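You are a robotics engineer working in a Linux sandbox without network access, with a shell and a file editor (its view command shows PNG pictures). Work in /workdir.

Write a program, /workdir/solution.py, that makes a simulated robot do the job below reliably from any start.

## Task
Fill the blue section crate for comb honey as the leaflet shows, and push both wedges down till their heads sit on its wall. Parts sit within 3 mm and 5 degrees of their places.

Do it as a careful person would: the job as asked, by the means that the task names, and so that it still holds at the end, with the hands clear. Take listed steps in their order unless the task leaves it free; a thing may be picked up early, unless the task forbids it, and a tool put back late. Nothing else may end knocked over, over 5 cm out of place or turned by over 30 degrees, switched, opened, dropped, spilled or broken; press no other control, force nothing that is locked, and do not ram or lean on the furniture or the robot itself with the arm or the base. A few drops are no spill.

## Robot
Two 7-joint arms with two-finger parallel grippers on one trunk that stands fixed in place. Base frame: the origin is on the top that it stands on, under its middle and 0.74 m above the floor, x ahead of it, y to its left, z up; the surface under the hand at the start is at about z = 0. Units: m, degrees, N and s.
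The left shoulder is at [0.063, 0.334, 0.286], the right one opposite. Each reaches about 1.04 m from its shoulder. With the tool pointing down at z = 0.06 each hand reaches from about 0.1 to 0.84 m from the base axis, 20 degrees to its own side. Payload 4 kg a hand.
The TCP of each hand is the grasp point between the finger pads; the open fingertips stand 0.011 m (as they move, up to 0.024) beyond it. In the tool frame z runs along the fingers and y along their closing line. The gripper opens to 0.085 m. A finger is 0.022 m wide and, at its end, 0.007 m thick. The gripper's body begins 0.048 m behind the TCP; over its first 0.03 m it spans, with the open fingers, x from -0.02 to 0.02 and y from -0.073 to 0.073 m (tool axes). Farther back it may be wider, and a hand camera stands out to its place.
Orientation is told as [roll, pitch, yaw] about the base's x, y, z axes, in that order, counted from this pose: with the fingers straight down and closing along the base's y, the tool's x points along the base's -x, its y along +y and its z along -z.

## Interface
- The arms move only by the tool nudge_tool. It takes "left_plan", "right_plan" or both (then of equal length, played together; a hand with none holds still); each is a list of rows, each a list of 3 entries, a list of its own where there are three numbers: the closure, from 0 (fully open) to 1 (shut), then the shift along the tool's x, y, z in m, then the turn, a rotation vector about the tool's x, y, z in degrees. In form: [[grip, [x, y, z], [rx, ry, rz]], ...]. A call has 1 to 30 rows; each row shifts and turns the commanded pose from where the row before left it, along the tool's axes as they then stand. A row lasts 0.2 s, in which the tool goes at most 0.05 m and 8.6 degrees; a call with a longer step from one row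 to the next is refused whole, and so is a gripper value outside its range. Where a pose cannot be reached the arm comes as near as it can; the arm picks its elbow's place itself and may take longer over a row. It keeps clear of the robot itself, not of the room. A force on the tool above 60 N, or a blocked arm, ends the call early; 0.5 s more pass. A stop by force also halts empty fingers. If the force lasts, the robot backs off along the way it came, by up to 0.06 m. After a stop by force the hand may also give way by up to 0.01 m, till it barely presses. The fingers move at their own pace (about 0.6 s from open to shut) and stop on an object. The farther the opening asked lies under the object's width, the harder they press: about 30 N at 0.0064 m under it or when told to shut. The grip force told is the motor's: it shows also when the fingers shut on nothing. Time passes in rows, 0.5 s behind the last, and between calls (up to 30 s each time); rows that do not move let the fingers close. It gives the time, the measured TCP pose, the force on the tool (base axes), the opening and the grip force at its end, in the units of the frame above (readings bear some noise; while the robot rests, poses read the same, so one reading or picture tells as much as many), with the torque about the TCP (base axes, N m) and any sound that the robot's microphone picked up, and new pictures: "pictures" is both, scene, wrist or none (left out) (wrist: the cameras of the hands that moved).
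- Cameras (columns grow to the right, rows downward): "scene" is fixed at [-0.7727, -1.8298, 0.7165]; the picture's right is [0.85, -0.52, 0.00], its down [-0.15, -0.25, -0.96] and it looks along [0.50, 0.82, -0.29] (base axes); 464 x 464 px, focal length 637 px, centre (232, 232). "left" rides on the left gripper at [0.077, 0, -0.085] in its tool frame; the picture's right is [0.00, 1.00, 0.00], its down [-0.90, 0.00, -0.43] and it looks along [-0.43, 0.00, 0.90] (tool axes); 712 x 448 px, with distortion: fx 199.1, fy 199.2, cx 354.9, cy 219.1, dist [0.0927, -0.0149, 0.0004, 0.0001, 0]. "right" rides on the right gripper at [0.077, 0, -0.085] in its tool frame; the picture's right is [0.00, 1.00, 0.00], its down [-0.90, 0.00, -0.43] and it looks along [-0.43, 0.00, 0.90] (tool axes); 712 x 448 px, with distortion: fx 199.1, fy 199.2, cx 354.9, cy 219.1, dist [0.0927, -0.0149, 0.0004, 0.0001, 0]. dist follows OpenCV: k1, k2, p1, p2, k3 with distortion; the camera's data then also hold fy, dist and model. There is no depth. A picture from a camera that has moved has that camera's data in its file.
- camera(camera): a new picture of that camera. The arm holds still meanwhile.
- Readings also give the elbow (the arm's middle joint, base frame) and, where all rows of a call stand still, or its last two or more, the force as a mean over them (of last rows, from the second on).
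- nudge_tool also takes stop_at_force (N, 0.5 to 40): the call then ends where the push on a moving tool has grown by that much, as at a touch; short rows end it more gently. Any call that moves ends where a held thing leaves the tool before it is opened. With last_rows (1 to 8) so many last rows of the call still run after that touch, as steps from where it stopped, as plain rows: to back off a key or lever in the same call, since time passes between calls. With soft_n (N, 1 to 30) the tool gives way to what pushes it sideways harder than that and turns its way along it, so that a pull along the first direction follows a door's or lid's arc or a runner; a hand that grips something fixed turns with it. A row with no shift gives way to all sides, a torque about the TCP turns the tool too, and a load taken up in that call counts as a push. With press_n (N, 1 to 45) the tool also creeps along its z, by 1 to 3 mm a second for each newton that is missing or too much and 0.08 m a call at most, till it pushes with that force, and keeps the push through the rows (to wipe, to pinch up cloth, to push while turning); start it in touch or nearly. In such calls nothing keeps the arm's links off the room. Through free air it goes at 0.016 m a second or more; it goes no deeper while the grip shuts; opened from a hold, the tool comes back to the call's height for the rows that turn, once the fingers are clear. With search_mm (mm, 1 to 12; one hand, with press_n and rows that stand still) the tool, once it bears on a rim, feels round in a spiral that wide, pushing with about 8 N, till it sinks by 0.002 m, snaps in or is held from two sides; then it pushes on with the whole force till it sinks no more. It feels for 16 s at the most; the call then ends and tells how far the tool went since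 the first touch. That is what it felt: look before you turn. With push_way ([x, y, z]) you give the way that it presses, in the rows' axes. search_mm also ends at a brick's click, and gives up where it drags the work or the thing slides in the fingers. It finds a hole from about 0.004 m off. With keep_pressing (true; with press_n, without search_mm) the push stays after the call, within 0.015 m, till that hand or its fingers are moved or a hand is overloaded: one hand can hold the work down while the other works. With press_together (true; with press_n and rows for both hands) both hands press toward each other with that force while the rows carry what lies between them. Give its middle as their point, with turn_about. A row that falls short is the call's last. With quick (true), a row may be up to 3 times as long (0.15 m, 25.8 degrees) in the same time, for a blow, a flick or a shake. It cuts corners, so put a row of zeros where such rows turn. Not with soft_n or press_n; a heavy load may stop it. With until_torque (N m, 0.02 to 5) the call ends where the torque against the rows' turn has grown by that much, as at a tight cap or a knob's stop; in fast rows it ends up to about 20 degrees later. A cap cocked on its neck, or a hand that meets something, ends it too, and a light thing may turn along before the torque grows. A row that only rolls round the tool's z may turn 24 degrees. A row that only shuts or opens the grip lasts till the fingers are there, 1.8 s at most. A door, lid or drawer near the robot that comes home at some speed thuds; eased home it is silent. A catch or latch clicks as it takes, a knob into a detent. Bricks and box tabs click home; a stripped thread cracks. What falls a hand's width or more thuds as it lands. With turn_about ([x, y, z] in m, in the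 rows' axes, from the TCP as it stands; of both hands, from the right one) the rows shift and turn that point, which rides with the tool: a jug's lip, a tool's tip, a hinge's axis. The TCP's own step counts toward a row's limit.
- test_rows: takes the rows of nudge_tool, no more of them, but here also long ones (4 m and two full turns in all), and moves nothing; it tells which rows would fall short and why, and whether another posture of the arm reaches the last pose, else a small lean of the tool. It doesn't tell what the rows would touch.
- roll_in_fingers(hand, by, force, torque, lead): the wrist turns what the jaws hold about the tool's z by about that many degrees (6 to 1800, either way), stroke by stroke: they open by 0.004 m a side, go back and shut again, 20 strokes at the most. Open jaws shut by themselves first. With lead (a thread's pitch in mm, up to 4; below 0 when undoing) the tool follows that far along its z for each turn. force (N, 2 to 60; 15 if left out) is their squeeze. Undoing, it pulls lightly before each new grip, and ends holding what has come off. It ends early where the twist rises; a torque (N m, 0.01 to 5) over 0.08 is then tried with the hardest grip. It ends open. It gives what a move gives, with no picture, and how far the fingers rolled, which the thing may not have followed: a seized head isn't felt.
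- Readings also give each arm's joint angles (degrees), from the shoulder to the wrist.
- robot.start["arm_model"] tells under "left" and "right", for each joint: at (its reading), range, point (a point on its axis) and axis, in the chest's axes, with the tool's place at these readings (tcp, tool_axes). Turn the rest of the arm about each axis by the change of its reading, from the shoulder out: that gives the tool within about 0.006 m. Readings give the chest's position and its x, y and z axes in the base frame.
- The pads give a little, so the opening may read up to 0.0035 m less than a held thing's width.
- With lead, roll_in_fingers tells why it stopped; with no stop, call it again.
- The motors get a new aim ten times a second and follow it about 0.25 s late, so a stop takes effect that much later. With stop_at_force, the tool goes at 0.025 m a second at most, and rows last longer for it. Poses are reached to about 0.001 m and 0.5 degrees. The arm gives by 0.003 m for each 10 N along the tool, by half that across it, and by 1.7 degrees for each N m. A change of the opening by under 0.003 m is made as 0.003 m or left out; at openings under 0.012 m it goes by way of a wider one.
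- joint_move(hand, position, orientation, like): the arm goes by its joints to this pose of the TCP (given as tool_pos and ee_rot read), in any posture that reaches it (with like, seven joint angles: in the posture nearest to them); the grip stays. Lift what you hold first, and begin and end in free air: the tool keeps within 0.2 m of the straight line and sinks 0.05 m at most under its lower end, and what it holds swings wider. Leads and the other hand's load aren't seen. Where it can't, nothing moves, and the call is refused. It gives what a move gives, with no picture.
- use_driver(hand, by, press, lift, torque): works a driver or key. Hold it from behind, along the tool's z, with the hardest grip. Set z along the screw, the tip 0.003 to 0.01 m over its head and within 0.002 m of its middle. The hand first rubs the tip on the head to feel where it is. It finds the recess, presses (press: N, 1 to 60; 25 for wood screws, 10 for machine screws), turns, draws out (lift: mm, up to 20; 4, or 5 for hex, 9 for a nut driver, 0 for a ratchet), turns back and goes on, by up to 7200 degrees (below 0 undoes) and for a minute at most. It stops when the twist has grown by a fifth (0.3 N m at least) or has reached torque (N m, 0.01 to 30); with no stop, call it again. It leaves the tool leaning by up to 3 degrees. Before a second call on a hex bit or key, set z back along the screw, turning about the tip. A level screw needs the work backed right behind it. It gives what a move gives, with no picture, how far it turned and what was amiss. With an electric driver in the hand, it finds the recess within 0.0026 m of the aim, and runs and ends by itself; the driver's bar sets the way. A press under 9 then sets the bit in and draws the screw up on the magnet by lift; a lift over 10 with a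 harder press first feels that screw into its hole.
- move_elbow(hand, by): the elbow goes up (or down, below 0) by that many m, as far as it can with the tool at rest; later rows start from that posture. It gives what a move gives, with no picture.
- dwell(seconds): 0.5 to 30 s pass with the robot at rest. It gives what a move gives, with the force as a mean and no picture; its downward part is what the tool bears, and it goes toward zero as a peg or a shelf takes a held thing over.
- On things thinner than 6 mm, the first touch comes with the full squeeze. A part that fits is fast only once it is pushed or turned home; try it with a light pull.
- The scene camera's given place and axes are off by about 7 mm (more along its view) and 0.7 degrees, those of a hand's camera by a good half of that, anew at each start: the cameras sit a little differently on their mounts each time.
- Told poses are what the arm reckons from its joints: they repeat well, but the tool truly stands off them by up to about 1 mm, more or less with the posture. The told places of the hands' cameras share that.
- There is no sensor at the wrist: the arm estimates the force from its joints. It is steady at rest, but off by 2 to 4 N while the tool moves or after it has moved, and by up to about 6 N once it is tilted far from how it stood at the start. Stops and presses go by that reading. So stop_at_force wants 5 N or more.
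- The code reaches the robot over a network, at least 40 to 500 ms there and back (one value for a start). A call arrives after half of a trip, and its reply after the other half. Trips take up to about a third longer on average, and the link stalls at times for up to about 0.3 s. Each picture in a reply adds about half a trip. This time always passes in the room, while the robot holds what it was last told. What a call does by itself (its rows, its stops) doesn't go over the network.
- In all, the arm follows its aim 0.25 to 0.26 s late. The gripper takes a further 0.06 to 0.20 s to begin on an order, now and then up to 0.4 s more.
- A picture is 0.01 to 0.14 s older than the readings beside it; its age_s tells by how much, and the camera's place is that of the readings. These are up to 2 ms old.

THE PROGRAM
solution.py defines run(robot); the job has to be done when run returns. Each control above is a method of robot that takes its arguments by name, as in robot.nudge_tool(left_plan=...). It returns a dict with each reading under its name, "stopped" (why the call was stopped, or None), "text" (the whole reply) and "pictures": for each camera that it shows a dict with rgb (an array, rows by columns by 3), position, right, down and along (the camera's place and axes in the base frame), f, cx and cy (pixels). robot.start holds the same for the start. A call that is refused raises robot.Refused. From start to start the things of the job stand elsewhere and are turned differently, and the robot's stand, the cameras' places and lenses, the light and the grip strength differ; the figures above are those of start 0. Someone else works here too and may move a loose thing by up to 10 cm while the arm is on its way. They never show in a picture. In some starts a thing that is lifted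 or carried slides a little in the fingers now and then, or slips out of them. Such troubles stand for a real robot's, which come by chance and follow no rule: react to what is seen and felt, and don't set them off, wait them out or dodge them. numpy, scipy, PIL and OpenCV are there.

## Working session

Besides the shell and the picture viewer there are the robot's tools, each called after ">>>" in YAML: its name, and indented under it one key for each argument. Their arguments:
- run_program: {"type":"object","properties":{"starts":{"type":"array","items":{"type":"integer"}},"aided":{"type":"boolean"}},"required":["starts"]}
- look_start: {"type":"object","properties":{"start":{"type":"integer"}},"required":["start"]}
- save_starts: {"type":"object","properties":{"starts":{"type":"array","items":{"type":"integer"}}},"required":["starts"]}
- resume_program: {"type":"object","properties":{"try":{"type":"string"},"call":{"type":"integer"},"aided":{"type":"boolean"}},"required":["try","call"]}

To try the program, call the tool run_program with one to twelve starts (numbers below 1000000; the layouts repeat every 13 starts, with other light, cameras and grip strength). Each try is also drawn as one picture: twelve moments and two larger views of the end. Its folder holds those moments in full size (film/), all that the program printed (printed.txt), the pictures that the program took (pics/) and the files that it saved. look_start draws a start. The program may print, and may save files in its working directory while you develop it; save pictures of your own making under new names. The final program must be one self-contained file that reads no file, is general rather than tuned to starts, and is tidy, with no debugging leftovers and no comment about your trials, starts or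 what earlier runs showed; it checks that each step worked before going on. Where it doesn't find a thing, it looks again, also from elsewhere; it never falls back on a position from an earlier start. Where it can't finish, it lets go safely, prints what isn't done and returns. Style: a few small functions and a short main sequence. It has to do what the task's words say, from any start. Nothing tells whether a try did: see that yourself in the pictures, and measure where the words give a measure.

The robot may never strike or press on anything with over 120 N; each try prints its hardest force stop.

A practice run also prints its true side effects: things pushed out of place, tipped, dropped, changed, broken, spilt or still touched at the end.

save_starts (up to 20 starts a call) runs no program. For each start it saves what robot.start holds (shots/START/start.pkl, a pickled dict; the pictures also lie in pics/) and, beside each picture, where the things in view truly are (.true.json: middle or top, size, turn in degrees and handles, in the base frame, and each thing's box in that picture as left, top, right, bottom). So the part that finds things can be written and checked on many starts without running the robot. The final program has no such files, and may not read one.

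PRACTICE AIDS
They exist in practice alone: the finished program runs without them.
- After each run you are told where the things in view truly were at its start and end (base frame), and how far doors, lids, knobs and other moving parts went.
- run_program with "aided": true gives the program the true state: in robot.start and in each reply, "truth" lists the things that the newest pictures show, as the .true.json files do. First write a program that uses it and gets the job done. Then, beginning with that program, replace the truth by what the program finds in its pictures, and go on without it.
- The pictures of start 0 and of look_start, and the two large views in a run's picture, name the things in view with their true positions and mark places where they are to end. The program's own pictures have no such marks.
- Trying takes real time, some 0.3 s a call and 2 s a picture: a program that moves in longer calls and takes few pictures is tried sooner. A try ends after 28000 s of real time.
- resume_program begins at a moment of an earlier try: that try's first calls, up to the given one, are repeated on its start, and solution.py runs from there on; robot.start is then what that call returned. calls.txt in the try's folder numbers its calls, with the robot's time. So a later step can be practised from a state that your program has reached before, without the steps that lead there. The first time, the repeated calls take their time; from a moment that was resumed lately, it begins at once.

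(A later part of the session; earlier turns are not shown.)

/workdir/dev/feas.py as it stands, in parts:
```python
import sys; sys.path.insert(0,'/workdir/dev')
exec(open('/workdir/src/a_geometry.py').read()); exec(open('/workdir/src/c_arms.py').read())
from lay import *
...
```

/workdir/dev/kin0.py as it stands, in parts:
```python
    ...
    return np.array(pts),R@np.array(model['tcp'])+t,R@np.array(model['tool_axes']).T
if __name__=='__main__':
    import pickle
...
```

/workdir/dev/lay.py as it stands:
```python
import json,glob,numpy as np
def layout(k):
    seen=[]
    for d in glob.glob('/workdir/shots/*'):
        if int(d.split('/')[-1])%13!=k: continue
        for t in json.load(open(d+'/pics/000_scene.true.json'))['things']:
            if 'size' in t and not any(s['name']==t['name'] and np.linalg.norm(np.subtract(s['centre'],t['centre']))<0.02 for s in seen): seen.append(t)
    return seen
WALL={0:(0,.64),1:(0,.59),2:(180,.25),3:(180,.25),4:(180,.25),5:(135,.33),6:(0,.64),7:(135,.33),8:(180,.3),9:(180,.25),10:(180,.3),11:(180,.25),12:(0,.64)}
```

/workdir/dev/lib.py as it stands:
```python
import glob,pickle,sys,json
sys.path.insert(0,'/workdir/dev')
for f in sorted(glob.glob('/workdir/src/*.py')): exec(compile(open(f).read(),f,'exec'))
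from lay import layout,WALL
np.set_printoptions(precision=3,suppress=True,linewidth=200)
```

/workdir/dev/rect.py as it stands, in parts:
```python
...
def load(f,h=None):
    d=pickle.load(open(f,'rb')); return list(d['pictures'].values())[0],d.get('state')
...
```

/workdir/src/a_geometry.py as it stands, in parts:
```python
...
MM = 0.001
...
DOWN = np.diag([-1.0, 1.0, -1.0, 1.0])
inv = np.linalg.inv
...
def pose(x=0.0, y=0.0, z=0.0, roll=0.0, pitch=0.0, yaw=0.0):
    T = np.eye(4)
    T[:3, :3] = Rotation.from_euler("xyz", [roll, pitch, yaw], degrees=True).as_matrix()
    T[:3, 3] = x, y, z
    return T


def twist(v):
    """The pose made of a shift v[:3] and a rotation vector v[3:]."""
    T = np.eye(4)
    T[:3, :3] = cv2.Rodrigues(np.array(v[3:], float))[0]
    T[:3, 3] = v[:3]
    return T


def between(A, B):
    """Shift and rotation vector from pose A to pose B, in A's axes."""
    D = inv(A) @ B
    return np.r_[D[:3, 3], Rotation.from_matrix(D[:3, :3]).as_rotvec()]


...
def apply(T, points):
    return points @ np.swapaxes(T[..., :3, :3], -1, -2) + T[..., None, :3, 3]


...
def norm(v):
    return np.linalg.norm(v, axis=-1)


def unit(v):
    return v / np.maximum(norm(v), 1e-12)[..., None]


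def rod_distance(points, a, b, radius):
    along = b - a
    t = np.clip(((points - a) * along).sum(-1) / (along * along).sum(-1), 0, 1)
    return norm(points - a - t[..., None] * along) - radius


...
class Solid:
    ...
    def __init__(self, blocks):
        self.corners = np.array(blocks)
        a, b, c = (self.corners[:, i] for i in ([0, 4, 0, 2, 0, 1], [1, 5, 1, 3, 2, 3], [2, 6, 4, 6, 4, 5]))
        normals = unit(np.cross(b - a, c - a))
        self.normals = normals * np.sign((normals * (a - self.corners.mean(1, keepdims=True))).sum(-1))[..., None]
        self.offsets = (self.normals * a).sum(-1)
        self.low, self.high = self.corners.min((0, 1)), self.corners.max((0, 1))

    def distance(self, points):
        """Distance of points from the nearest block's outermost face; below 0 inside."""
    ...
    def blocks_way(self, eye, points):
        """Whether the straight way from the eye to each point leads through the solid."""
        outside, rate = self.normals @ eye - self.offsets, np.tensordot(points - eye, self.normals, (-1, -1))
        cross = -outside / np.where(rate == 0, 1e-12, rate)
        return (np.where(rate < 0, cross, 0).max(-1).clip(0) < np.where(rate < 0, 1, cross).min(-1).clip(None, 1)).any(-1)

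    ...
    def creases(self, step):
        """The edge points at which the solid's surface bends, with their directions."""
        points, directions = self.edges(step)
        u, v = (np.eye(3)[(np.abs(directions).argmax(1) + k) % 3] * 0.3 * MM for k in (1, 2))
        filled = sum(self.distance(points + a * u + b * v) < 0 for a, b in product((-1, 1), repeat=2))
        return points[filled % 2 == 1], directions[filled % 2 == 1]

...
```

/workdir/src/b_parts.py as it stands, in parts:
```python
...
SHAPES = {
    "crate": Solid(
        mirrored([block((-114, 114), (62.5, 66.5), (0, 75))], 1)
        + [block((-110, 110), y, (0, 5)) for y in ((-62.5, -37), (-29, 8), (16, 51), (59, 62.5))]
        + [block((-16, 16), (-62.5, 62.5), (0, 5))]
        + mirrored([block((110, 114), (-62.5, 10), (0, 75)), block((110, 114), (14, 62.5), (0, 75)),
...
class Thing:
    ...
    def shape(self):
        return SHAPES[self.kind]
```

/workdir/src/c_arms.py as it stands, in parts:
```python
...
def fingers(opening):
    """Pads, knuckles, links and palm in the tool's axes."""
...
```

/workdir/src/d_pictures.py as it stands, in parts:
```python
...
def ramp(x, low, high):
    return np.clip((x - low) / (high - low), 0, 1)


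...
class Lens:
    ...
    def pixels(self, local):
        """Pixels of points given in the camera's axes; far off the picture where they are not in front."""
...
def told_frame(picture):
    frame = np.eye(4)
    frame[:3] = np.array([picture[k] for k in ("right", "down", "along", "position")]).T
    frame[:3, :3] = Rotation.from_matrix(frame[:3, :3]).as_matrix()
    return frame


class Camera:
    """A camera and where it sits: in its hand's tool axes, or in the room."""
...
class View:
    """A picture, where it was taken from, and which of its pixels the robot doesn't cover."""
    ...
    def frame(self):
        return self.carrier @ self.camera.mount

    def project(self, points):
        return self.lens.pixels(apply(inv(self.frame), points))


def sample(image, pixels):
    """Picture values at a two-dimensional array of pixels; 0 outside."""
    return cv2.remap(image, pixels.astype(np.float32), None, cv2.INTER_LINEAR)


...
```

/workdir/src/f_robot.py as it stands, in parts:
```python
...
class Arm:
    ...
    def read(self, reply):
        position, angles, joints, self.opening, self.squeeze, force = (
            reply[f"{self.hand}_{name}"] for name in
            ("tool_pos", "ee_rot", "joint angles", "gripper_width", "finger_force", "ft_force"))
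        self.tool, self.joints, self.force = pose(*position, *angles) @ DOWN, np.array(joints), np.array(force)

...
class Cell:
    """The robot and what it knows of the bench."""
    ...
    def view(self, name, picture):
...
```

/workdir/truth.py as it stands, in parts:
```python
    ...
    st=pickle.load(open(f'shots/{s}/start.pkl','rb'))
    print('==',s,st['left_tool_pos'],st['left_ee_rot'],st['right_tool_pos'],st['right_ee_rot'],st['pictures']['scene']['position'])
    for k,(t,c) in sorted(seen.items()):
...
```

View /tmp/m.png

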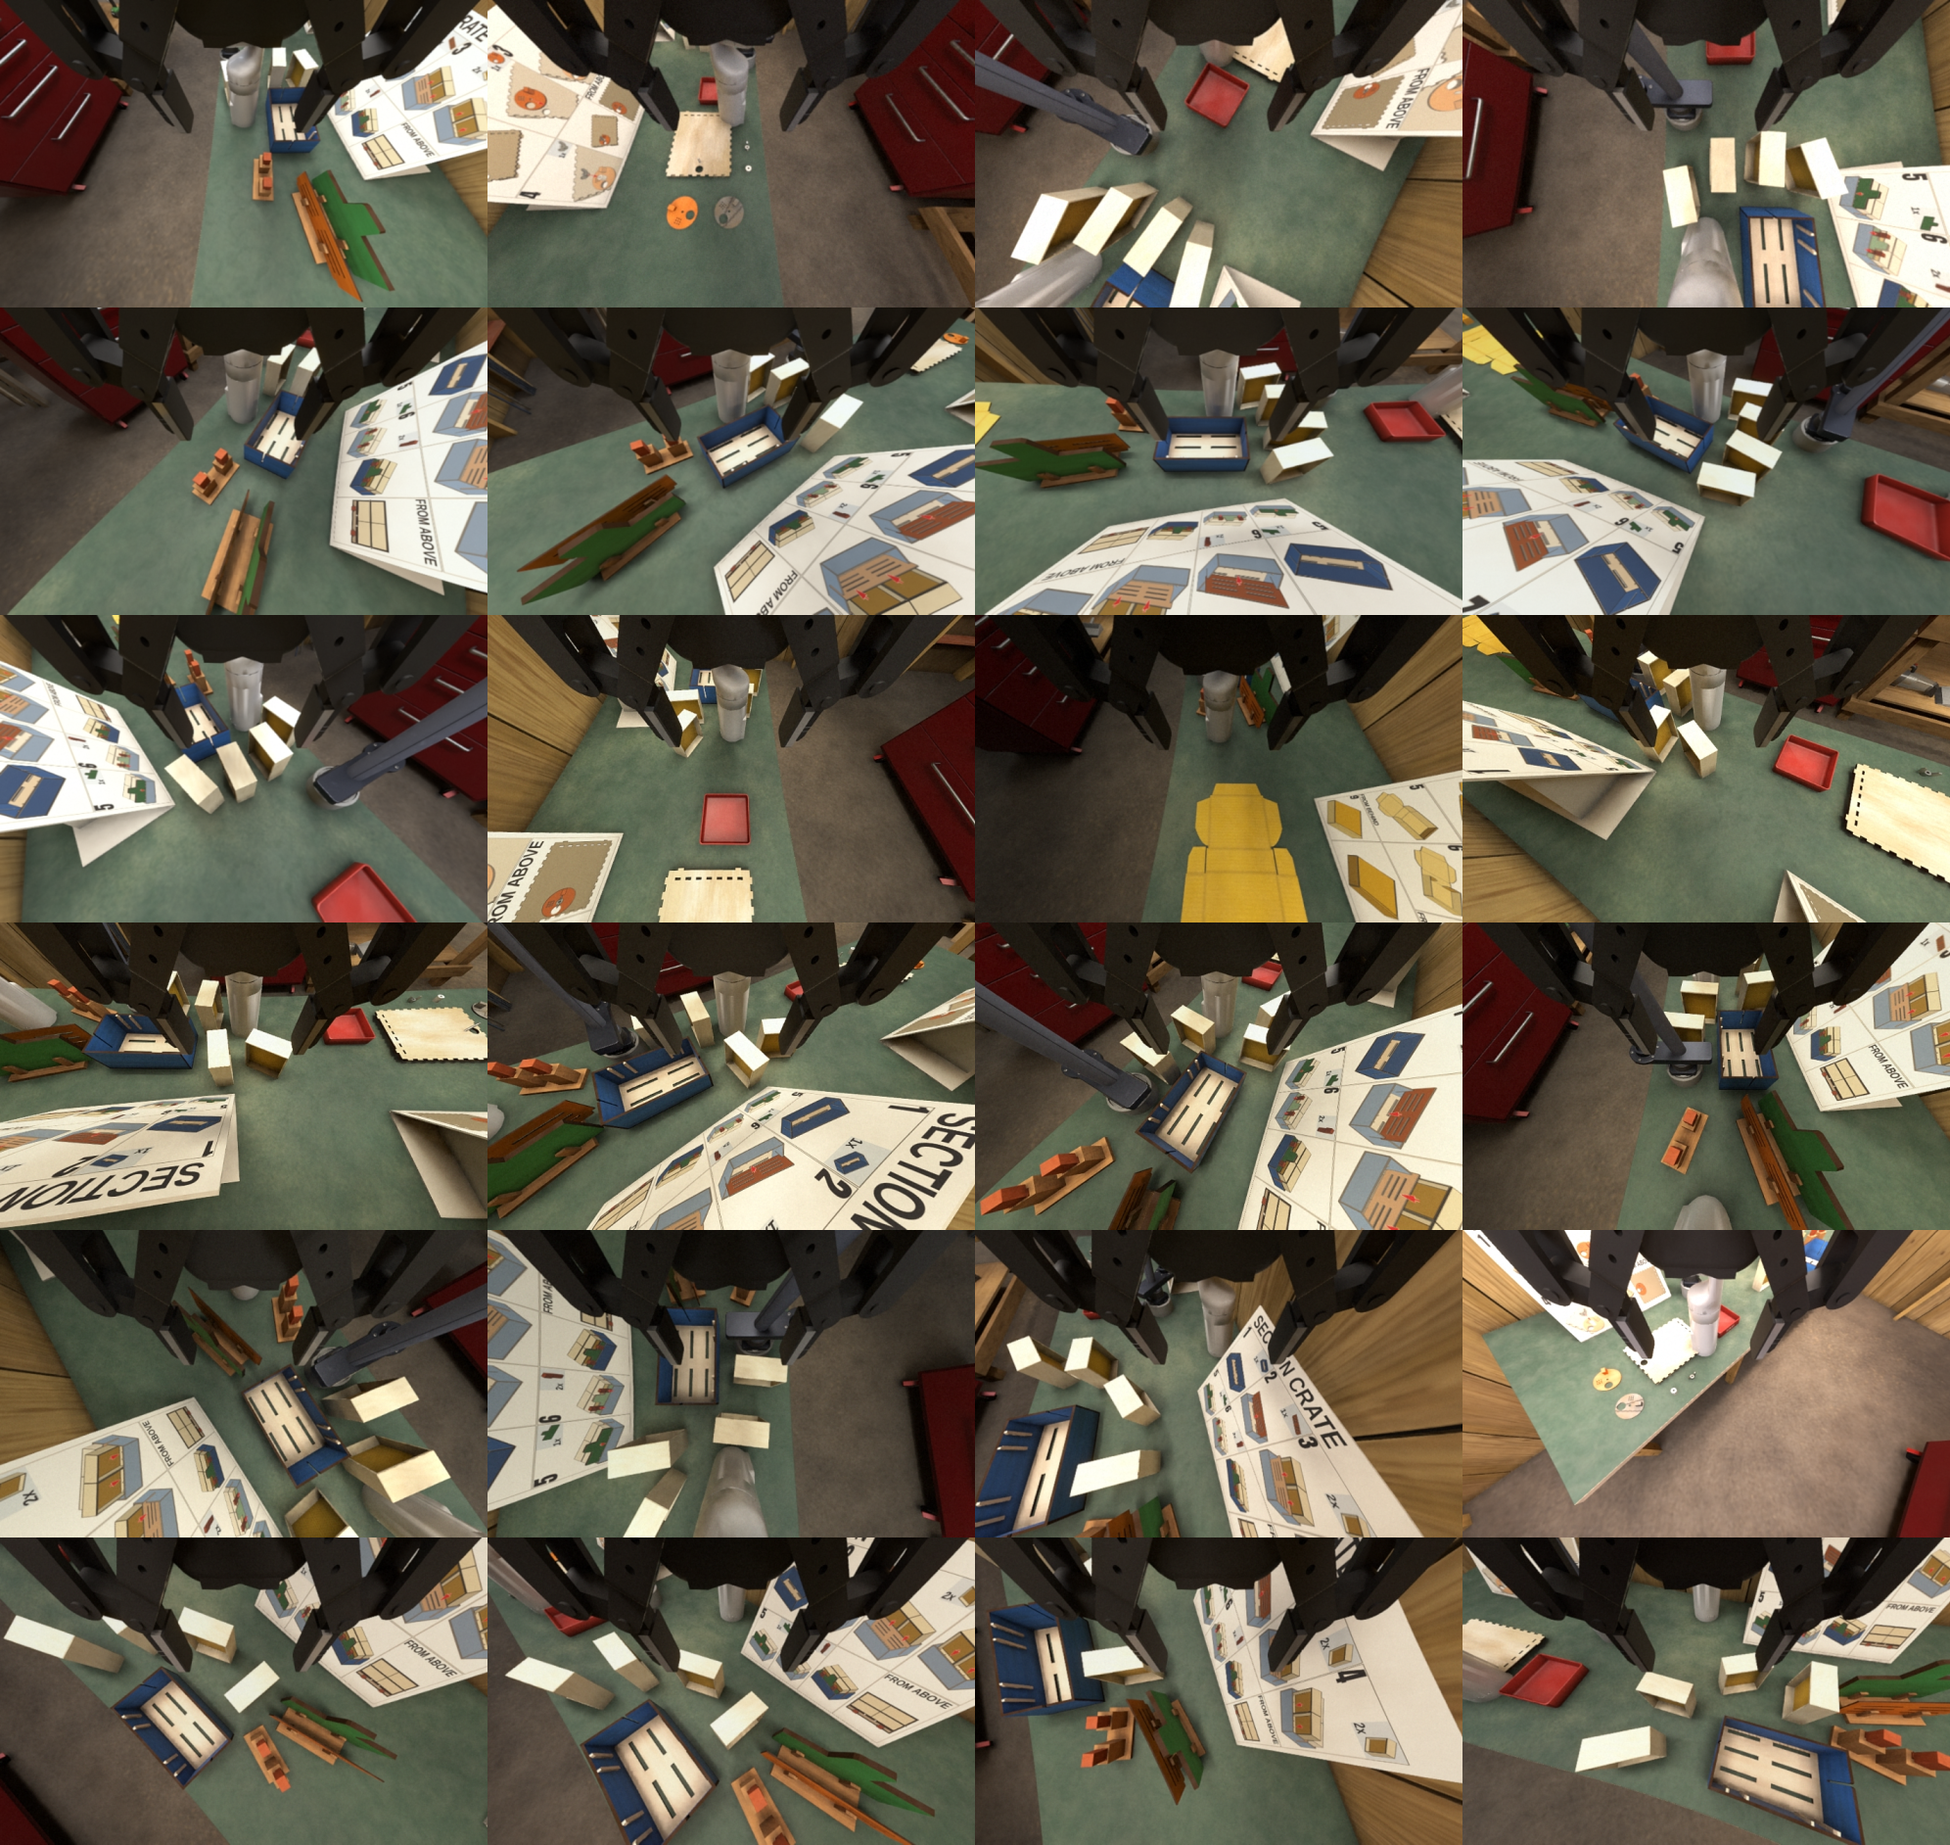

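```bash
cd /workdir && cat > src/e_fitting.py <<'E'

# ---------------------------------------------------------------- fitting shapes to pictures

def slack(x, y, z, roll, pitch, yaw):
    """How far a pose is likely to be off, from mm and degrees."""
    return np.r_[np.array([x, y, z]) * MM, np.radians([roll, pitch, yaw])]


STANDING, FIXED = slack(20, 20, 1, 0.3, 0.3, 10), slack(*[0.001] * 6)
RAW_MOUNT, KNOWN_MOUNT = slack(4, 4, 4, 0.4, 0.4, 0.4), slack(0.6, 0.6, 0.6, 0.12, 0.12, 0.12)


def in_sight(view, points, things):
    """Which of the points the view shows, with these things about."""
    eye = view.frame[:3, 3]
    shown = sample(view.free, view.project(points)[None])[0] > 0.99
    points = points + 0.6 * MM * unit(eye - points)
    for thing in things:
        inward = inv(thing.pose)
        near = shown & (rod_distance(apply(thing.pose, thing.shape.middle[None]), eye, points, thing.shape.radius) < 0)
        shown[near] = ~thing.shape.blocks_way(apply(inward, eye[None])[0], apply(inward, points[near]))
    return shown


class Trace:
    """The picture's edges across a thing's own, and how the thing's move there as it or the camera moves."""

    def __init__(self, view, thing, things, reach):
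        self.view, self.thing = view, thing
        to_camera = inv(view.frame) @ thing.pose
        distance = norm(apply(to_camera, thing.shape.middle[None])[0])
        points, directions = thing.shape.creases(0.003 if distance < 1.3 * view.lens.focal[0] * MM else 0.006)
        shown = in_sight(view, apply(thing.pose, points), things)
        self.points, self.directions = points[shown], directions[shown]
        self.count = len(self.points)
        if not self.count:
            return
        local = apply(to_camera, self.points)
        self.pixels = view.lens.pixels(local)
        flow = np.stack([view.lens.pixels(local + 1e-5 * axis) - self.pixels for axis in np.eye(3)], -1) / 1e-5
        along = np.einsum("nij,nj->ni", flow, self.directions @ to_camera[:3, :3].T)
        self.weight = np.minimum(norm(along) * 0.002, 1)
        along = unit(along)
        self.across = along[:, ::-1] * (1, -1)
        rate = np.einsum("ni,nij->nj", self.across, flow)
        own = rate @ to_camera[:3, :3]
        self.rates = np.c_[own, np.cross(self.points, own), -rate, -np.cross(local, rate)]
        steps = np.arange(-reach - 1, reach + 1.1, 0.5)
        line = self.pixels[:, None] + steps[:, None] * self.across[:, None]
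        strip = np.mean([sample(view.rgb, line + k * along[:, None]) for k in (-2, -1, 0, 1, 2)], 0)
        change = norm(strip[:, 2:] - strip[:, :-2])
        before, here, after = change[:, :-2], change[:, 1:-1], change[:, 2:]
        contrast = here / (norm(strip[:, 2:-2]) + 60)
        self.strength = ((here > before) & (here >= after)) * ramp(contrast, 0.015, 0.08)
        self.offsets = steps[2:-2] + 0.25 * (after - before) / np.maximum(2 * here - before - after, 1e-6)

    def pull(self, motion, blur):
        """For each point, how far across its edge seems to lie, and how surely."""
        fits = self.strength * np.exp(-0.5 * ((self.offsets - (self.rates @ motion)[:, None]) / blur) ** 2)
        total = fits.sum(1)
        return (fits * self.offsets).sum(1) / (total + 1e-9), total / (total + 0.15) * self.weight


def fit(views, slacks, others=(), mount_slack=KNOWN_MOUNT, blurs=(4, 1.5, 0.8)):
    """Moves the things in slacks, and the cameras on their mounts, till their edges lie on those in the views."""
    things, cameras = list(slacks), list(dict.fromkeys(view.camera for view in views))
    stiffness = np.concatenate([*slacks.values(), *[mount_slack] * len(cameras)]) ** -2
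    moved = np.zeros(len(stiffness))
    for blur in blurs:
        traces = [Trace(view, thing, [*things, *others], round(2.5 * blur) + 1) for view in views for thing in things]
        traces = [t for t in traces if t.count]
        columns = [np.r_[6 * things.index(t.thing) + np.arange(6), 6 * (len(things) + cameras.index(t.view.camera)) + np.arange(6)]
                   for t in traces]
        motion = 0 * moved
        for share in np.linspace(1, 0.6, 8):
            matrix, push = np.diag(stiffness), -stiffness * moved
            for trace, own in zip(traces, columns):
                offset, sure = trace.pull(motion[own], blur * share)
                weighted = trace.rates.T * sure / (0.6 + blur * share) ** 2
                matrix[np.ix_(own, own)] += weighted @ trace.rates
                push[own] += weighted @ offset
            motion = np.linalg.solve(matrix, push)
        moved += motion
        steps = [twist(v) for v in motion.reshape(-1, 6)]
        for thing, step in zip(things, steps):
            thing.pose = thing.pose @ step
        for camera, step in zip(cameras, steps[len(things):]):
            camera.mount = camera.mount @ step


def support(views, thing, others):
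    """The share of a thing's edges in view that the pictures show, and how many points tell so."""
    traces = [Trace(view, thing, [thing, *others], 2) for view in views]
    found, count = (sum(values) for values in zip((0, 0), *[(t.pull(np.zeros(12), 0.5)[1].sum(), t.weight.sum()) for t in traces if t.count]))
    return found / (count + 5), count
E
python - <<'E'
s=open('/workdir/src/a_geometry.py').read()
s=s.replace("self.corners.max((0, 1))\n","self.corners.max((0, 1))\n        self.middle, self.radius = (self.low + self.high) / 2, norm(self.high - self.low) / 2\n")
open('/workdir/src/a_geometry.py','w').write(s)
E
cat >> dev/lib.py <<'E'
from types import SimpleNamespace as NS
K={'section crate':'crate','honey section':'section','slotted separator':'separator','follower board':'follower','wedge':'wedge','wedge rack':'wedge rack','board rack':'board rack'}
def true_things(s):
    return [Thing(K[t['name']],pose(t['centre'][0],t['centre'][1],t['foot_top_z'][0],yaw=t['yaw'])) for t in layout(s%13) if K.get(t['name']) in SHAPES]
def load_run(run,which=None,told=False):
    """views of a run, rebuilt offline"""
    fs=sorted(glob.glob(f'/workdir/runs/{run}/v*.pkl')); cams={}; views=[]
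    for i,f in enumerate(fs):
        if i>2 and which is not None and i not in which: continue
        d=pickle.load(open(f,'rb')); n=d['name']
        if n not in cams: cams[n]=Camera(d['picture'],np.eye(4) if n=='scene' else d['arms'][n]['tool'])
        if which is not None and i not in which: continue
        c=NS(arms={h:NS(camera=cams.get(h),**a) for h,a in d['arms'].items()},scene_camera=cams.get('scene'))
        v=Cell.view(c,n,d['picture']); v.d=d; v.n=i; v.name=n
        if told and n!='scene': v.carrier=told_frame(d['picture'])@inv(cams[n].mount)
        views.append(v)
    return views
def draw(view,things,scale=2,others=(),box=None):
    im=cv2.resize(view.rgb[...,::-1].astype(np.uint8),None,fx=scale,fy=scale,interpolation=cv2.INTER_CUBIC)
    for t in things:
        tr=Trace(view,t,[*things,*others],2)
        if not tr.count: continue
        sure=tr.pull(np.zeros(12),0.5)[1]/tr.weight
        for p,s in zip((tr.pixels+0.5)*scale-0.5,sure): cv2.circle(im,tuple(int(round(x)) for x in p),0 if scale<3 else 1,(0,255,0) if s>0.5 else (255,0,255),-1)
    return im[::-1,::-1].copy() if view.camera.lens.size[0]>500 else im
def tile(ims,cols,out='/tmp/m.png'):
    H=max(i.shape[0] for i in ims);W=max(i.shape[1] for i in ims)
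    ims=[np.pad(i,((0,H-i.shape[0]),(0,W-i.shape[1]),(0,0))) for i in ims]
    while len(ims)%cols: ims.append(ims[0]*0)
    cv2.imwrite(out,np.vstack([np.hstack(ims[i:i+cols]) for i in range(0,len(ims),cols)]).astype(np.uint8))
def mmdeg(v): return np.r_[v[:3]*1000,np.degrees(v[3:])].round(2)
SURVEYS=sorted((g.split('/')[-1] for g in glob.glob('/workdir/runs/009_*')+glob.glob('/workdir/runs/010_*')),key=lambda r:int(r.split('start')[1])%13)
def start_of(run): return int(run.split('start')[1])
E
cat > /tmp/t.py <<'E'
exec(open('/workdir/dev/lib.py').read())
import time
for run in SURVEYS[:3]:
  for told in (False,True):
    views=load_run(run,told=told)[1:]; th=true_things(start_of(run)); T0=[t.pose for t in th]
    M0={v.camera:v.camera.mount for v in views}
    t=time.time(); fit(views,{t:STANDING for t in th},mount_slack=RAW_MOUNT,blurs=(4,2,1.2,0.8)); print(run,told,time.time()-t)
    for c in M0: print('  mount',mmdeg(between(M0[c],c.mount)))
    if not told:
      for t,T in zip(th,T0): print('  ',t.kind,mmdeg(between(T,t.pose)),np.round(support(views,t,th),2))
    print(np.mean([support(views,t,th)[0] for t in th]))
    if run==SURVEYS[1] and not told: tile([draw(views[i],th,2) for i in (7,8,9,10)],1)
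E
python /tmp/t.py
```

```text
009_start0 False 1.1782724857330322
  mount [-0.66 -0.55  3.39 -0.5  -0.1   0.32]
  mount [-2.78 -3.17  2.67 -0.38  0.13 -0.05]
   crate [-0.25  0.17 -0.84  0.14 -0.03  0.26] [   0.73 3899.6 ]
   separator [-0.1  -0.24 -0.63 -0.1   0.11  0.24] [  0.67 577.32]
   section [-0.5  -0.01  0.05 -0.13 -0.05  0.5 ] [  0.7  502.18]
   section [ 0.2  -0.37 -0.65 -0.33 -0.15 -0.16] [  0.77 758.82]
   section [ 0.03  0.05 -0.4  -0.1  -0.04 -0.15] [  0.76 994.54]
   follower [ 0.26  0.01 -0.6  -0.03  0.01  0.25] [  0.77 801.63]
   wedge [ 0.05 -0.66 -0.49 -0.    0.02 -3.05] [  0.75 106.85]
   wedge [ 0.76  0.03 -0.57 -0.04 -0.01 -2.1 ] [  0.76 139.77]
   wedge rack [ 0.73 -0.92 -0.62  0.07  0.26 -0.9 ] [  0.6 704.1]
   section [-0.46 -0.76 -0.3  -0.29  0.01  0.37] [  0.73 710.79]
0.7237901403033036
009_start0 True 1.1434149742126465
  mount [-0.68  0.64  3.25 -0.55 -0.1   0.35]
  mount [-3.26 -1.16  3.55 -0.28  0.15 -0.04]
0.7259884402956364
009_start1 False 0.9335362911224365
  mount [-2.13  2.53 -2.14 -0.27  0.1  -0.3 ]
  mount [-2.48  0.22 -0.91 -0.1  -0.04 -0.3 ]
   crate [-0.24  0.12  0.36  0.2  -0.07  0.07] [   0.75 3950.5 ]
   separator [ 0.64  0.39  0.06 -0.01  0.12 -0.3 ] [  0.72 539.33]
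   section [-0.18  0.67  0.28  0.18 -0.08  0.36] [  0.77 814.85]
   section [-0.41  0.37  0.44  0.05  0.05  0.44] [  0.79 790.2 ]
   section [ 0.44  0.56  0.57  0.19 -0.06  0.11] [   0.75 1343.65]
   section [-0.07 -0.23  0.11  0.01  0.1   0.22] [  0.81 552.32]
   follower [-0.06 -0.31  0.33 -0.05  0.06 -0.26] [  0.79 703.02]
   wedge [ 0.28  0.81 -0.06  0.2  -0.04 -1.17] [  0.64 234.8 ]
   wedge [ 0.7  -0.29 -0.64  0.09 -0.01 -1.06] [  0.59 243.51]
0.7347441593881938
009_start1 True 1.073725700378418
  mount [-1.22  1.34 -1.95 -0.28  0.12 -0.24]
  mount [-1.98 -0.87 -0.51 -0.12  0.1  -0.22]
0.739960431660464
009_start2 False 1.2283644676208496
  mount [ 0.09  0.97  0.71 -0.08  0.01  0.21]
  mount [ 2.7  -6.   -3.15 -0.29  0.11  0.31]
   crate [-0.37  0.25  0.12 -0.16  0.15 -0.32] [   0.72 3950.43]
   separator [-0.33  0.1  -0.2  -0.14  0.06  0.25] [  0.68 668.57]
   section [-0.06  0.11  0.15  0.1   0.07 -0.47] [   0.76 1180.71]
   section [-0.01  0.63 -0.22  0.1   0.01  0.44] [   0.78 1390.2 ]
   section [-0.16  0.39 -0.04  0.1   0.03 -0.52] [   0.77 1226.61]
   section [-0.15 -0.15 -0.22 -0.06  0.19  0.69] [  0.78 481.15]
   follower [ 0.13  0.18 -0.12  0.01  0.07  0.26] [  0.77 636.88]
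   wedge [-0.17  0.1  -0.26  0.06 -0.01  0.18] [  0.76 270.22]
   wedge [ 0.56  0.1  -0.15  0.04  0.01  1.16] [  0.76 259.35]
   wedge rack [ 0.18  0.4  -0.18 -0.3  -0.03 -0.07] [   0.61 1239.14]
0.7389919698201005
009_start2 True 1.261955738067627
  mount [-0.06  1.27  0.65 -0.07 -0.05  0.17]
  mount [ 2.26 -5.04 -2.94 -0.21  0.03  0.25]
0.7395304808738336
```

View /tmp/m.png

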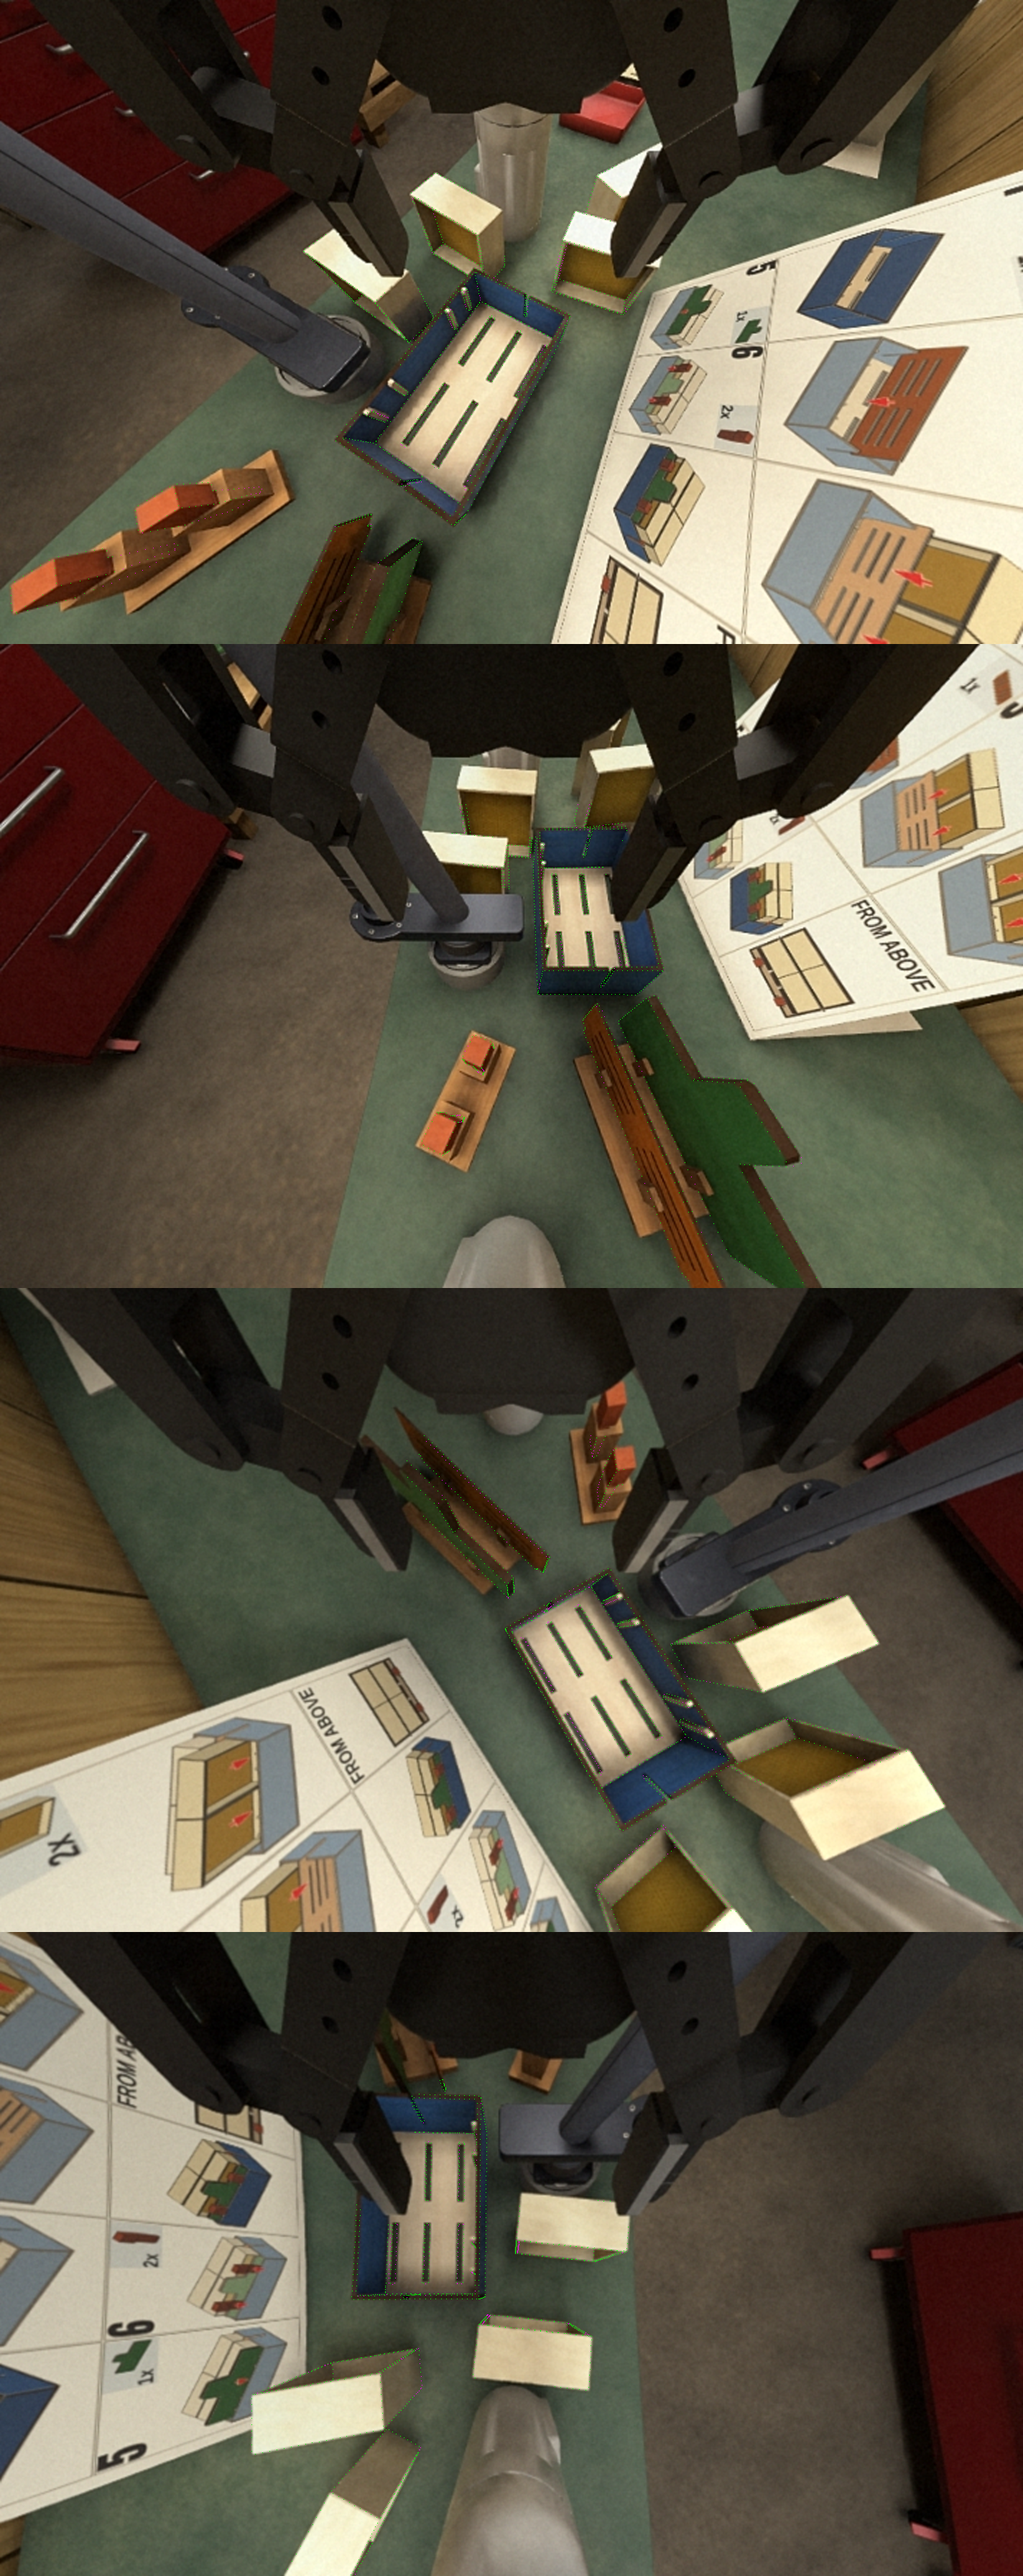

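```bash
cd /workdir && cat > dev/dims.py <<'E'
exec(open('/workdir/dev/lib.py').read())
acc={}
def gather(views,th,maxd=0.36):
    for v in views:
        for t in th:
            tr=Trace(v,t,th,3)
            if not tr.count: continue
            off,sure=tr.pull(np.zeros(12),0.8)
            near=norm(apply(t.pose,tr.points)-v.frame[:3,3])<maxd
            for p,d,r,o,s in zip(tr.points[near],tr.directions[near],tr.rates[near,:3]*MM,off[near],sure[near]):
                ax=np.abs(d).argmax(); q=p*1000; sg=np.ones(3); sg[0]=np.sign(q[0]) or 1
                if t.kind in('section','separator','follower'): sg[1]=np.sign(q[1])
                q=q*sg; r=r*sg
                key=(t.kind,int(ax),tuple(None if i==ax else round(float(q[i]),1) if abs(d[i])<1e-6 else -999 for i in range(3)))
                a=acc.setdefault(key,[np.zeros((3,3)),np.zeros(3),0,0]); a[0]+=s*np.outer(r,r); a[1]+=s*r*o; a[2]+=s; a[3]+=1
def report():
    for key in sorted(acc,key=lambda k:(k[0],k[1],[x or 0 for x in k[2]])):
        A,b,s,n=acc[key]
        if n>40:
            x=np.linalg.solve(A+np.eye(3)*(0.5+0.02*np.trace(A)),b)
            print(key[0],key[2],' '.join(f'{x[i]:+.2f}' for i in range(3) if i!=key[1]),f'n={n} s={s/n:.2f}')
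if __name__=='__main__':
    for run in SURVEYS:
        views=load_run(run,told=True)[1:]; th=true_things(start_of(run))
        fit(views,{t:STANDING for t in th},mount_slack=RAW_MOUNT,blurs=(4,2,1.2,0.8)); gather(views,th)
    report()
E
python dev/dims.py
```

```text
crate (None, -66.5, 75.0) -0.25 +0.21 n=1045 s=0.82
crate (None, -62.5, 75.0) +0.52 -0.03 n=949 s=0.82
crate (None, -57.5, 75.0) +0.64 -0.26 n=109 s=0.69
crate (None, 10.0, 75.0) -0.14 -0.02 n=47 s=0.71
crate (None, 14.0, 75.0) -0.11 +0.34 n=47 s=0.80
crate (None, 62.5, 75.0) -0.64 +0.13 n=751 s=0.83
crate (None, 66.5, 75.0) +0.21 +0.19 n=789 s=0.85
crate (47.0, None, 75.0) -0.71 -0.03 n=54 s=0.69
crate (52.0, None, 75.0) -0.26 -0.73 n=53 s=0.72
crate (80.0, None, 75.0) -0.28 +0.47 n=52 s=0.81
crate (85.0, None, 75.0) -0.46 +0.25 n=54 s=0.84
crate (110.0, None, 5.0) -0.09 -0.02 n=47 s=0.87
crate (110.0, None, 75.0) -0.58 +0.16 n=1032 s=0.82
crate (114.0, None, 75.0) +0.18 +0.45 n=1144 s=0.84
crate (47.0, -57.5, None) -0.86 +0.18 n=142 s=0.45
crate (52.0, -62.5, None) -0.37 +0.50 n=71 s=0.45
crate (52.0, -57.5, None) +0.38 +0.14 n=161 s=0.49
crate (80.0, -57.5, None) -0.66 +0.16 n=133 s=0.36
crate (85.0, -62.5, None) -0.90 +0.55 n=62 s=0.38
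crate (85.0, -57.5, None) -0.61 +0.34 n=167 s=0.44
crate (110.0, -62.5, None) -0.19 +0.13 n=50 s=0.51
crate (110.0, 10.0, None) -0.37 -0.20 n=121 s=0.37
crate (110.0, 14.0, None) -0.45 -0.49 n=146 s=0.38
crate (110.0, 62.5, None) -0.46 -0.48 n=43 s=0.26
crate (114.0, -66.5, None) -0.00 -0.26 n=267 s=0.41
crate (114.0, 10.0, None) +0.08 -0.23 n=168 s=0.42
crate (114.0, 14.0, None) -0.07 -0.93 n=119 s=0.44
crate (114.0, 66.5, None) +0.01 +0.09 n=200 s=0.35
follower (None, 5.0, 0.0) -0.08 -0.10 n=82 s=0.84
follower (None, 5.0, 85.0) +0.04 +0.09 n=1515 s=0.84
follower (None, 5.0, 135.0) -0.01 -0.06 n=785 s=0.83
follower (24.0, None, 135.0) -0.09 -1.49 n=172 s=0.46
follower (30.0, None, 85.0) -0.14 -0.06 n=76 s=0.80
follower (108.0, None, 85.0) +0.12 -0.02 n=106 s=0.84
follower (-999, 5.0, None) -0.16 -0.10 n=1074 s=0.67
follower (108.0, 5.0, None) +0.05 -0.15 n=639 s=0.40
section (None, 24.0, 105.0) -0.16 +0.85 n=1764 s=0.84
section (None, 24.0, 108.0) +0.28 -0.48 n=4325 s=0.85
section (54.0, None, 108.0) +0.26 -0.22 n=2003 s=0.86
section (51.0, 24.0, None) -0.01 -0.11 n=1863 s=0.44
section (54.0, 24.0, None) -0.32 -0.09 n=3190 s=0.46
separator (None, 1.5, 0.0) +0.03 +0.09 n=81 s=0.81
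separator (None, 1.5, 74.0) -0.30 +0.06 n=2095 s=0.74
separator (118.0, None, 74.0) +0.20 -0.49 n=47 s=0.79
separator (118.0, 1.5, None) +0.10 -0.23 n=466 s=0.41
wedge (None, -10.0, 52.0) +0.13 +0.53 n=82 s=0.86
wedge (None, -10.0, 82.0) -0.11 -0.15 n=302 s=0.85
wedge (None, 10.0, 82.0) -0.05 -0.10 n=322 s=0.85
wedge (12.0, None, 52.0) +0.01 +0.00 n=88 s=0.85
wedge (12.0, None, 82.0) -0.10 -0.02 n=503 s=0.84
wedge (12.0, -999, None) -0.11 -0.12 n=41 s=0.21
wedge (12.0, -10.0, None) -0.44 +0.10 n=423 s=0.48
wedge (12.0, 10.0, None) -0.10 -0.12 n=524 s=0.51
wedge rack (None, -30.0, 10.0) +0.11 -0.21 n=69 s=0.87
wedge rack (None, -7.0, 60.0) -0.30 +0.63 n=80 s=0.60
wedge rack (None, 19.0, 60.0) +0.13 +0.51 n=282 s=0.46
wedge rack (None, 30.0, 10.0) -0.30 +0.02 n=49 s=0.86
wedge rack (16.0, None, 60.0) -0.65 +0.05 n=201 s=0.69
wedge rack (54.0, None, 60.0) +0.65 +0.06 n=159 s=0.71
wedge rack (65.0, None, 10.0) -0.18 +0.37 n=64 s=0.84
wedge rack (16.0, -7.0, None) +0.04 -0.08 n=148 s=0.20
wedge rack (16.0, 19.0, None) -0.05 -0.19 n=176 s=0.26
wedge rack (54.0, -7.0, None) +0.27 -0.14 n=141 s=0.17
wedge rack (54.0, 19.0, None) +0.42 -0.44 n=149 s=0.30
```

```bash
cd /workdir && cat > /tmp/t.py <<'E'
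__name__='x'
exec(open('/workdir/dev/dims.py').read())
st=pickle.load(open('/workdir/shots/0/start.pkl','rb'))
p0=st['pictures']['left']; NOM=inv(pose(*st['left_tool_pos'],*st['left_ee_rot'])@DOWN)@told_frame(p0)
def old(files,opening=0.085):
    vs=[];cam=None
    for f in files:
        p=list(pickle.load(open(f,'rb'))['pictures'].values())[0]
        cam=cam or Camera(p,told_frame(p)@inv(NOM))
        vs.append(View(cam,p['rgb'],told_frame(p)@inv(NOM),[],fingers(opening)))
    return vs
vs=old(['runs/003_start12/%s.pkl'%n for n in 'c0 c1 c2'.split()]); th=true_things(12)
fit(vs,{t:STANDING for t in th},mount_slack=RAW_MOUNT,blurs=(6,4,2,1.2,0.8))
for v in vs:
    fit([v],{t:STANDING for t in th},mount_slack=KNOWN_MOUNT,blurs=(2,1.2,0.8)); gather([v],th[:1],0.3)
    if v is vs[1]: cv2.imwrite('/tmp/m.png',draw(v,th,4)[600:1750,300:2600])
report()
E
python /tmp/t.py; sed -i 's/if n>40/if n>8/' dev/dims.py; python /tmp/t.py
```

```text
crate (None, -66.5, 75.0) -0.08 +0.64 n=180 s=0.52
crate (None, -62.5, 5.0) +0.42 +0.54 n=190 s=0.86
crate (None, -62.5, 75.0) +0.02 -0.44 n=162 s=0.83
crate (None, -37.0, 0.0) -0.23 -0.49 n=110 s=0.86
crate (None, -37.0, 5.0) +0.49 +0.02 n=168 s=0.84
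crate (None, -29.0, 0.0) +0.37 +0.07 n=55 s=0.59
crate (None, -29.0, 5.0) +0.49 -1.01 n=168 s=0.72
crate (None, 8.0, 0.0) -0.28 +0.08 n=55 s=0.70
crate (None, 8.0, 5.0) -0.42 -0.55 n=168 s=0.83
crate (None, 16.0, 0.0) +0.32 -0.73 n=110 s=0.86
crate (None, 16.0, 5.0) +0.02 -0.15 n=168 s=0.86
crate (None, 51.0, 0.0) +0.12 -0.01 n=55 s=0.44
crate (None, 51.0, 5.0) -0.22 -1.35 n=168 s=0.41
crate (None, 59.0, 0.0) -0.39 +0.49 n=110 s=0.84
crate (None, 59.0, 5.0) -0.51 -1.62 n=168 s=0.46
crate (None, 62.5, 5.0) -0.30 +0.07 n=190 s=0.86
crate (None, 62.5, 75.0) +0.04 -0.21 n=183 s=0.86
crate (None, 66.5, 75.0) +0.23 +0.68 n=182 s=0.47
crate (16.0, None, 5.0) -0.96 -0.05 n=42 s=0.64
crate (97.0, None, 5.0) -0.31 -0.12 n=42 s=0.32
crate (110.0, None, 5.0) -0.06 -0.15 n=455 s=0.86
crate (110.0, None, 75.0) -0.06 -0.10 n=207 s=0.83
crate (114.0, None, 75.0) +0.34 +0.29 n=225 s=0.68
crate (47.0, -62.5, None) +0.30 -0.37 n=68 s=0.81
crate (47.0, -57.5, None) -0.51 +0.13 n=102 s=0.78
crate (52.0, -57.5, None) +0.70 +0.43 n=68 s=0.65
crate (80.0, -57.5, None) -0.86 +0.19 n=84 s=0.72
crate (85.0, -57.5, None) -0.21 +0.61 n=51 s=0.83
crate (110.0, -62.5, None) +0.44 -0.13 n=72 s=0.51
crate (110.0, 10.0, None) +0.08 -0.51 n=100 s=0.80
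crate (110.0, 14.0, None) +0.25 -0.89 n=100 s=0.39
crate (110.0, 62.5, None) +0.39 +0.02 n=95 s=0.71
crate (114.0, 14.0, None) -1.47 -0.57 n=65 s=0.65
crate (None, -66.5, 75.0) -0.08 +0.64 n=180 s=0.52
crate (None, -62.5, 5.0) +0.42 +0.54 n=190 s=0.86
crate (None, -62.5, 75.0) +0.02 -0.44 n=162 s=0.83
crate (None, -57.5, 26.0) -0.07 +0.94 n=16 s=0.60
crate (None, -57.5, 75.0) +0.10 -0.60 n=20 s=0.80
crate (None, -37.0, 0.0) -0.23 -0.49 n=110 s=0.86
crate (None, -37.0, 5.0) +0.49 +0.02 n=168 s=0.84
crate (None, -29.0, 0.0) +0.37 +0.07 n=55 s=0.59
crate (None, -29.0, 5.0) +0.49 -1.01 n=168 s=0.72
crate (None, 8.0, 0.0) -0.28 +0.08 n=55 s=0.70
crate (None, 8.0, 5.0) -0.42 -0.55 n=168 s=0.83
crate (None, 10.0, 75.0) +0.00 -0.40 n=10 s=0.63
crate (None, 14.0, 75.0) +0.32 -0.33 n=10 s=0.67
crate (None, 16.0, 0.0) +0.32 -0.73 n=110 s=0.86
crate (None, 16.0, 5.0) +0.02 -0.15 n=168 s=0.86
crate (None, 51.0, 0.0) +0.12 -0.01 n=55 s=0.44
crate (None, 51.0, 5.0) -0.22 -1.35 n=168 s=0.41
crate (None, 59.0, 0.0) -0.39 +0.49 n=110 s=0.84
crate (None, 59.0, 5.0) -0.51 -1.62 n=168 s=0.46
crate (None, 62.5, 5.0) -0.30 +0.07 n=190 s=0.86
crate (None, 62.5, 75.0) +0.04 -0.21 n=183 s=0.86
crate (None, 66.5, 75.0) +0.23 +0.68 n=182 s=0.47
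crate (16.0, None, 5.0) -0.96 -0.05 n=42 s=0.64
crate (47.0, None, 26.0) +0.30 +0.18 n=12 s=0.80
crate (47.0, None, 75.0) -0.62 -0.19 n=12 s=0.59
crate (52.0, None, 75.0) -0.72 -0.24 n=12 s=0.37
crate (80.0, None, 26.0) +0.05 +0.14 n=12 s=0.78
crate (97.0, None, 0.0) -0.06 +0.08 n=36 s=0.84
crate (97.0, None, 5.0) -0.31 -0.12 n=42 s=0.32
crate (110.0, None, 5.0) -0.06 -0.15 n=455 s=0.86
crate (110.0, None, 27.0) -0.67 -0.34 n=12 s=0.53
crate (110.0, None, 75.0) -0.06 -0.10 n=207 s=0.83
crate (114.0, None, 75.0) +0.34 +0.29 n=225 s=0.68
crate (47.0, -62.5, None) +0.30 -0.37 n=68 s=0.81
crate (47.0, -57.5, None) -0.51 +0.13 n=102 s=0.78
crate (52.0, -57.5, None) +0.70 +0.43 n=68 s=0.65
crate (80.0, -62.5, None) +0.35 -0.57 n=38 s=0.78
crate (80.0, -57.5, None) -0.86 +0.19 n=84 s=0.72
crate (85.0, -57.5, None) -0.21 +0.61 n=51 s=0.83
crate (110.0, -62.5, None) +0.44 -0.13 n=72 s=0.51
crate (110.0, 10.0, None) +0.08 -0.51 n=100 s=0.80
crate (110.0, 14.0, None) +0.25 -0.89 n=100 s=0.39
crate (110.0, 62.5, None) +0.39 +0.02 n=95 s=0.71
crate (114.0, 10.0, None) -0.05 -0.18 n=34 s=0.85
crate (114.0, 14.0, None) -1.47 -0.57 n=65 s=0.65
```

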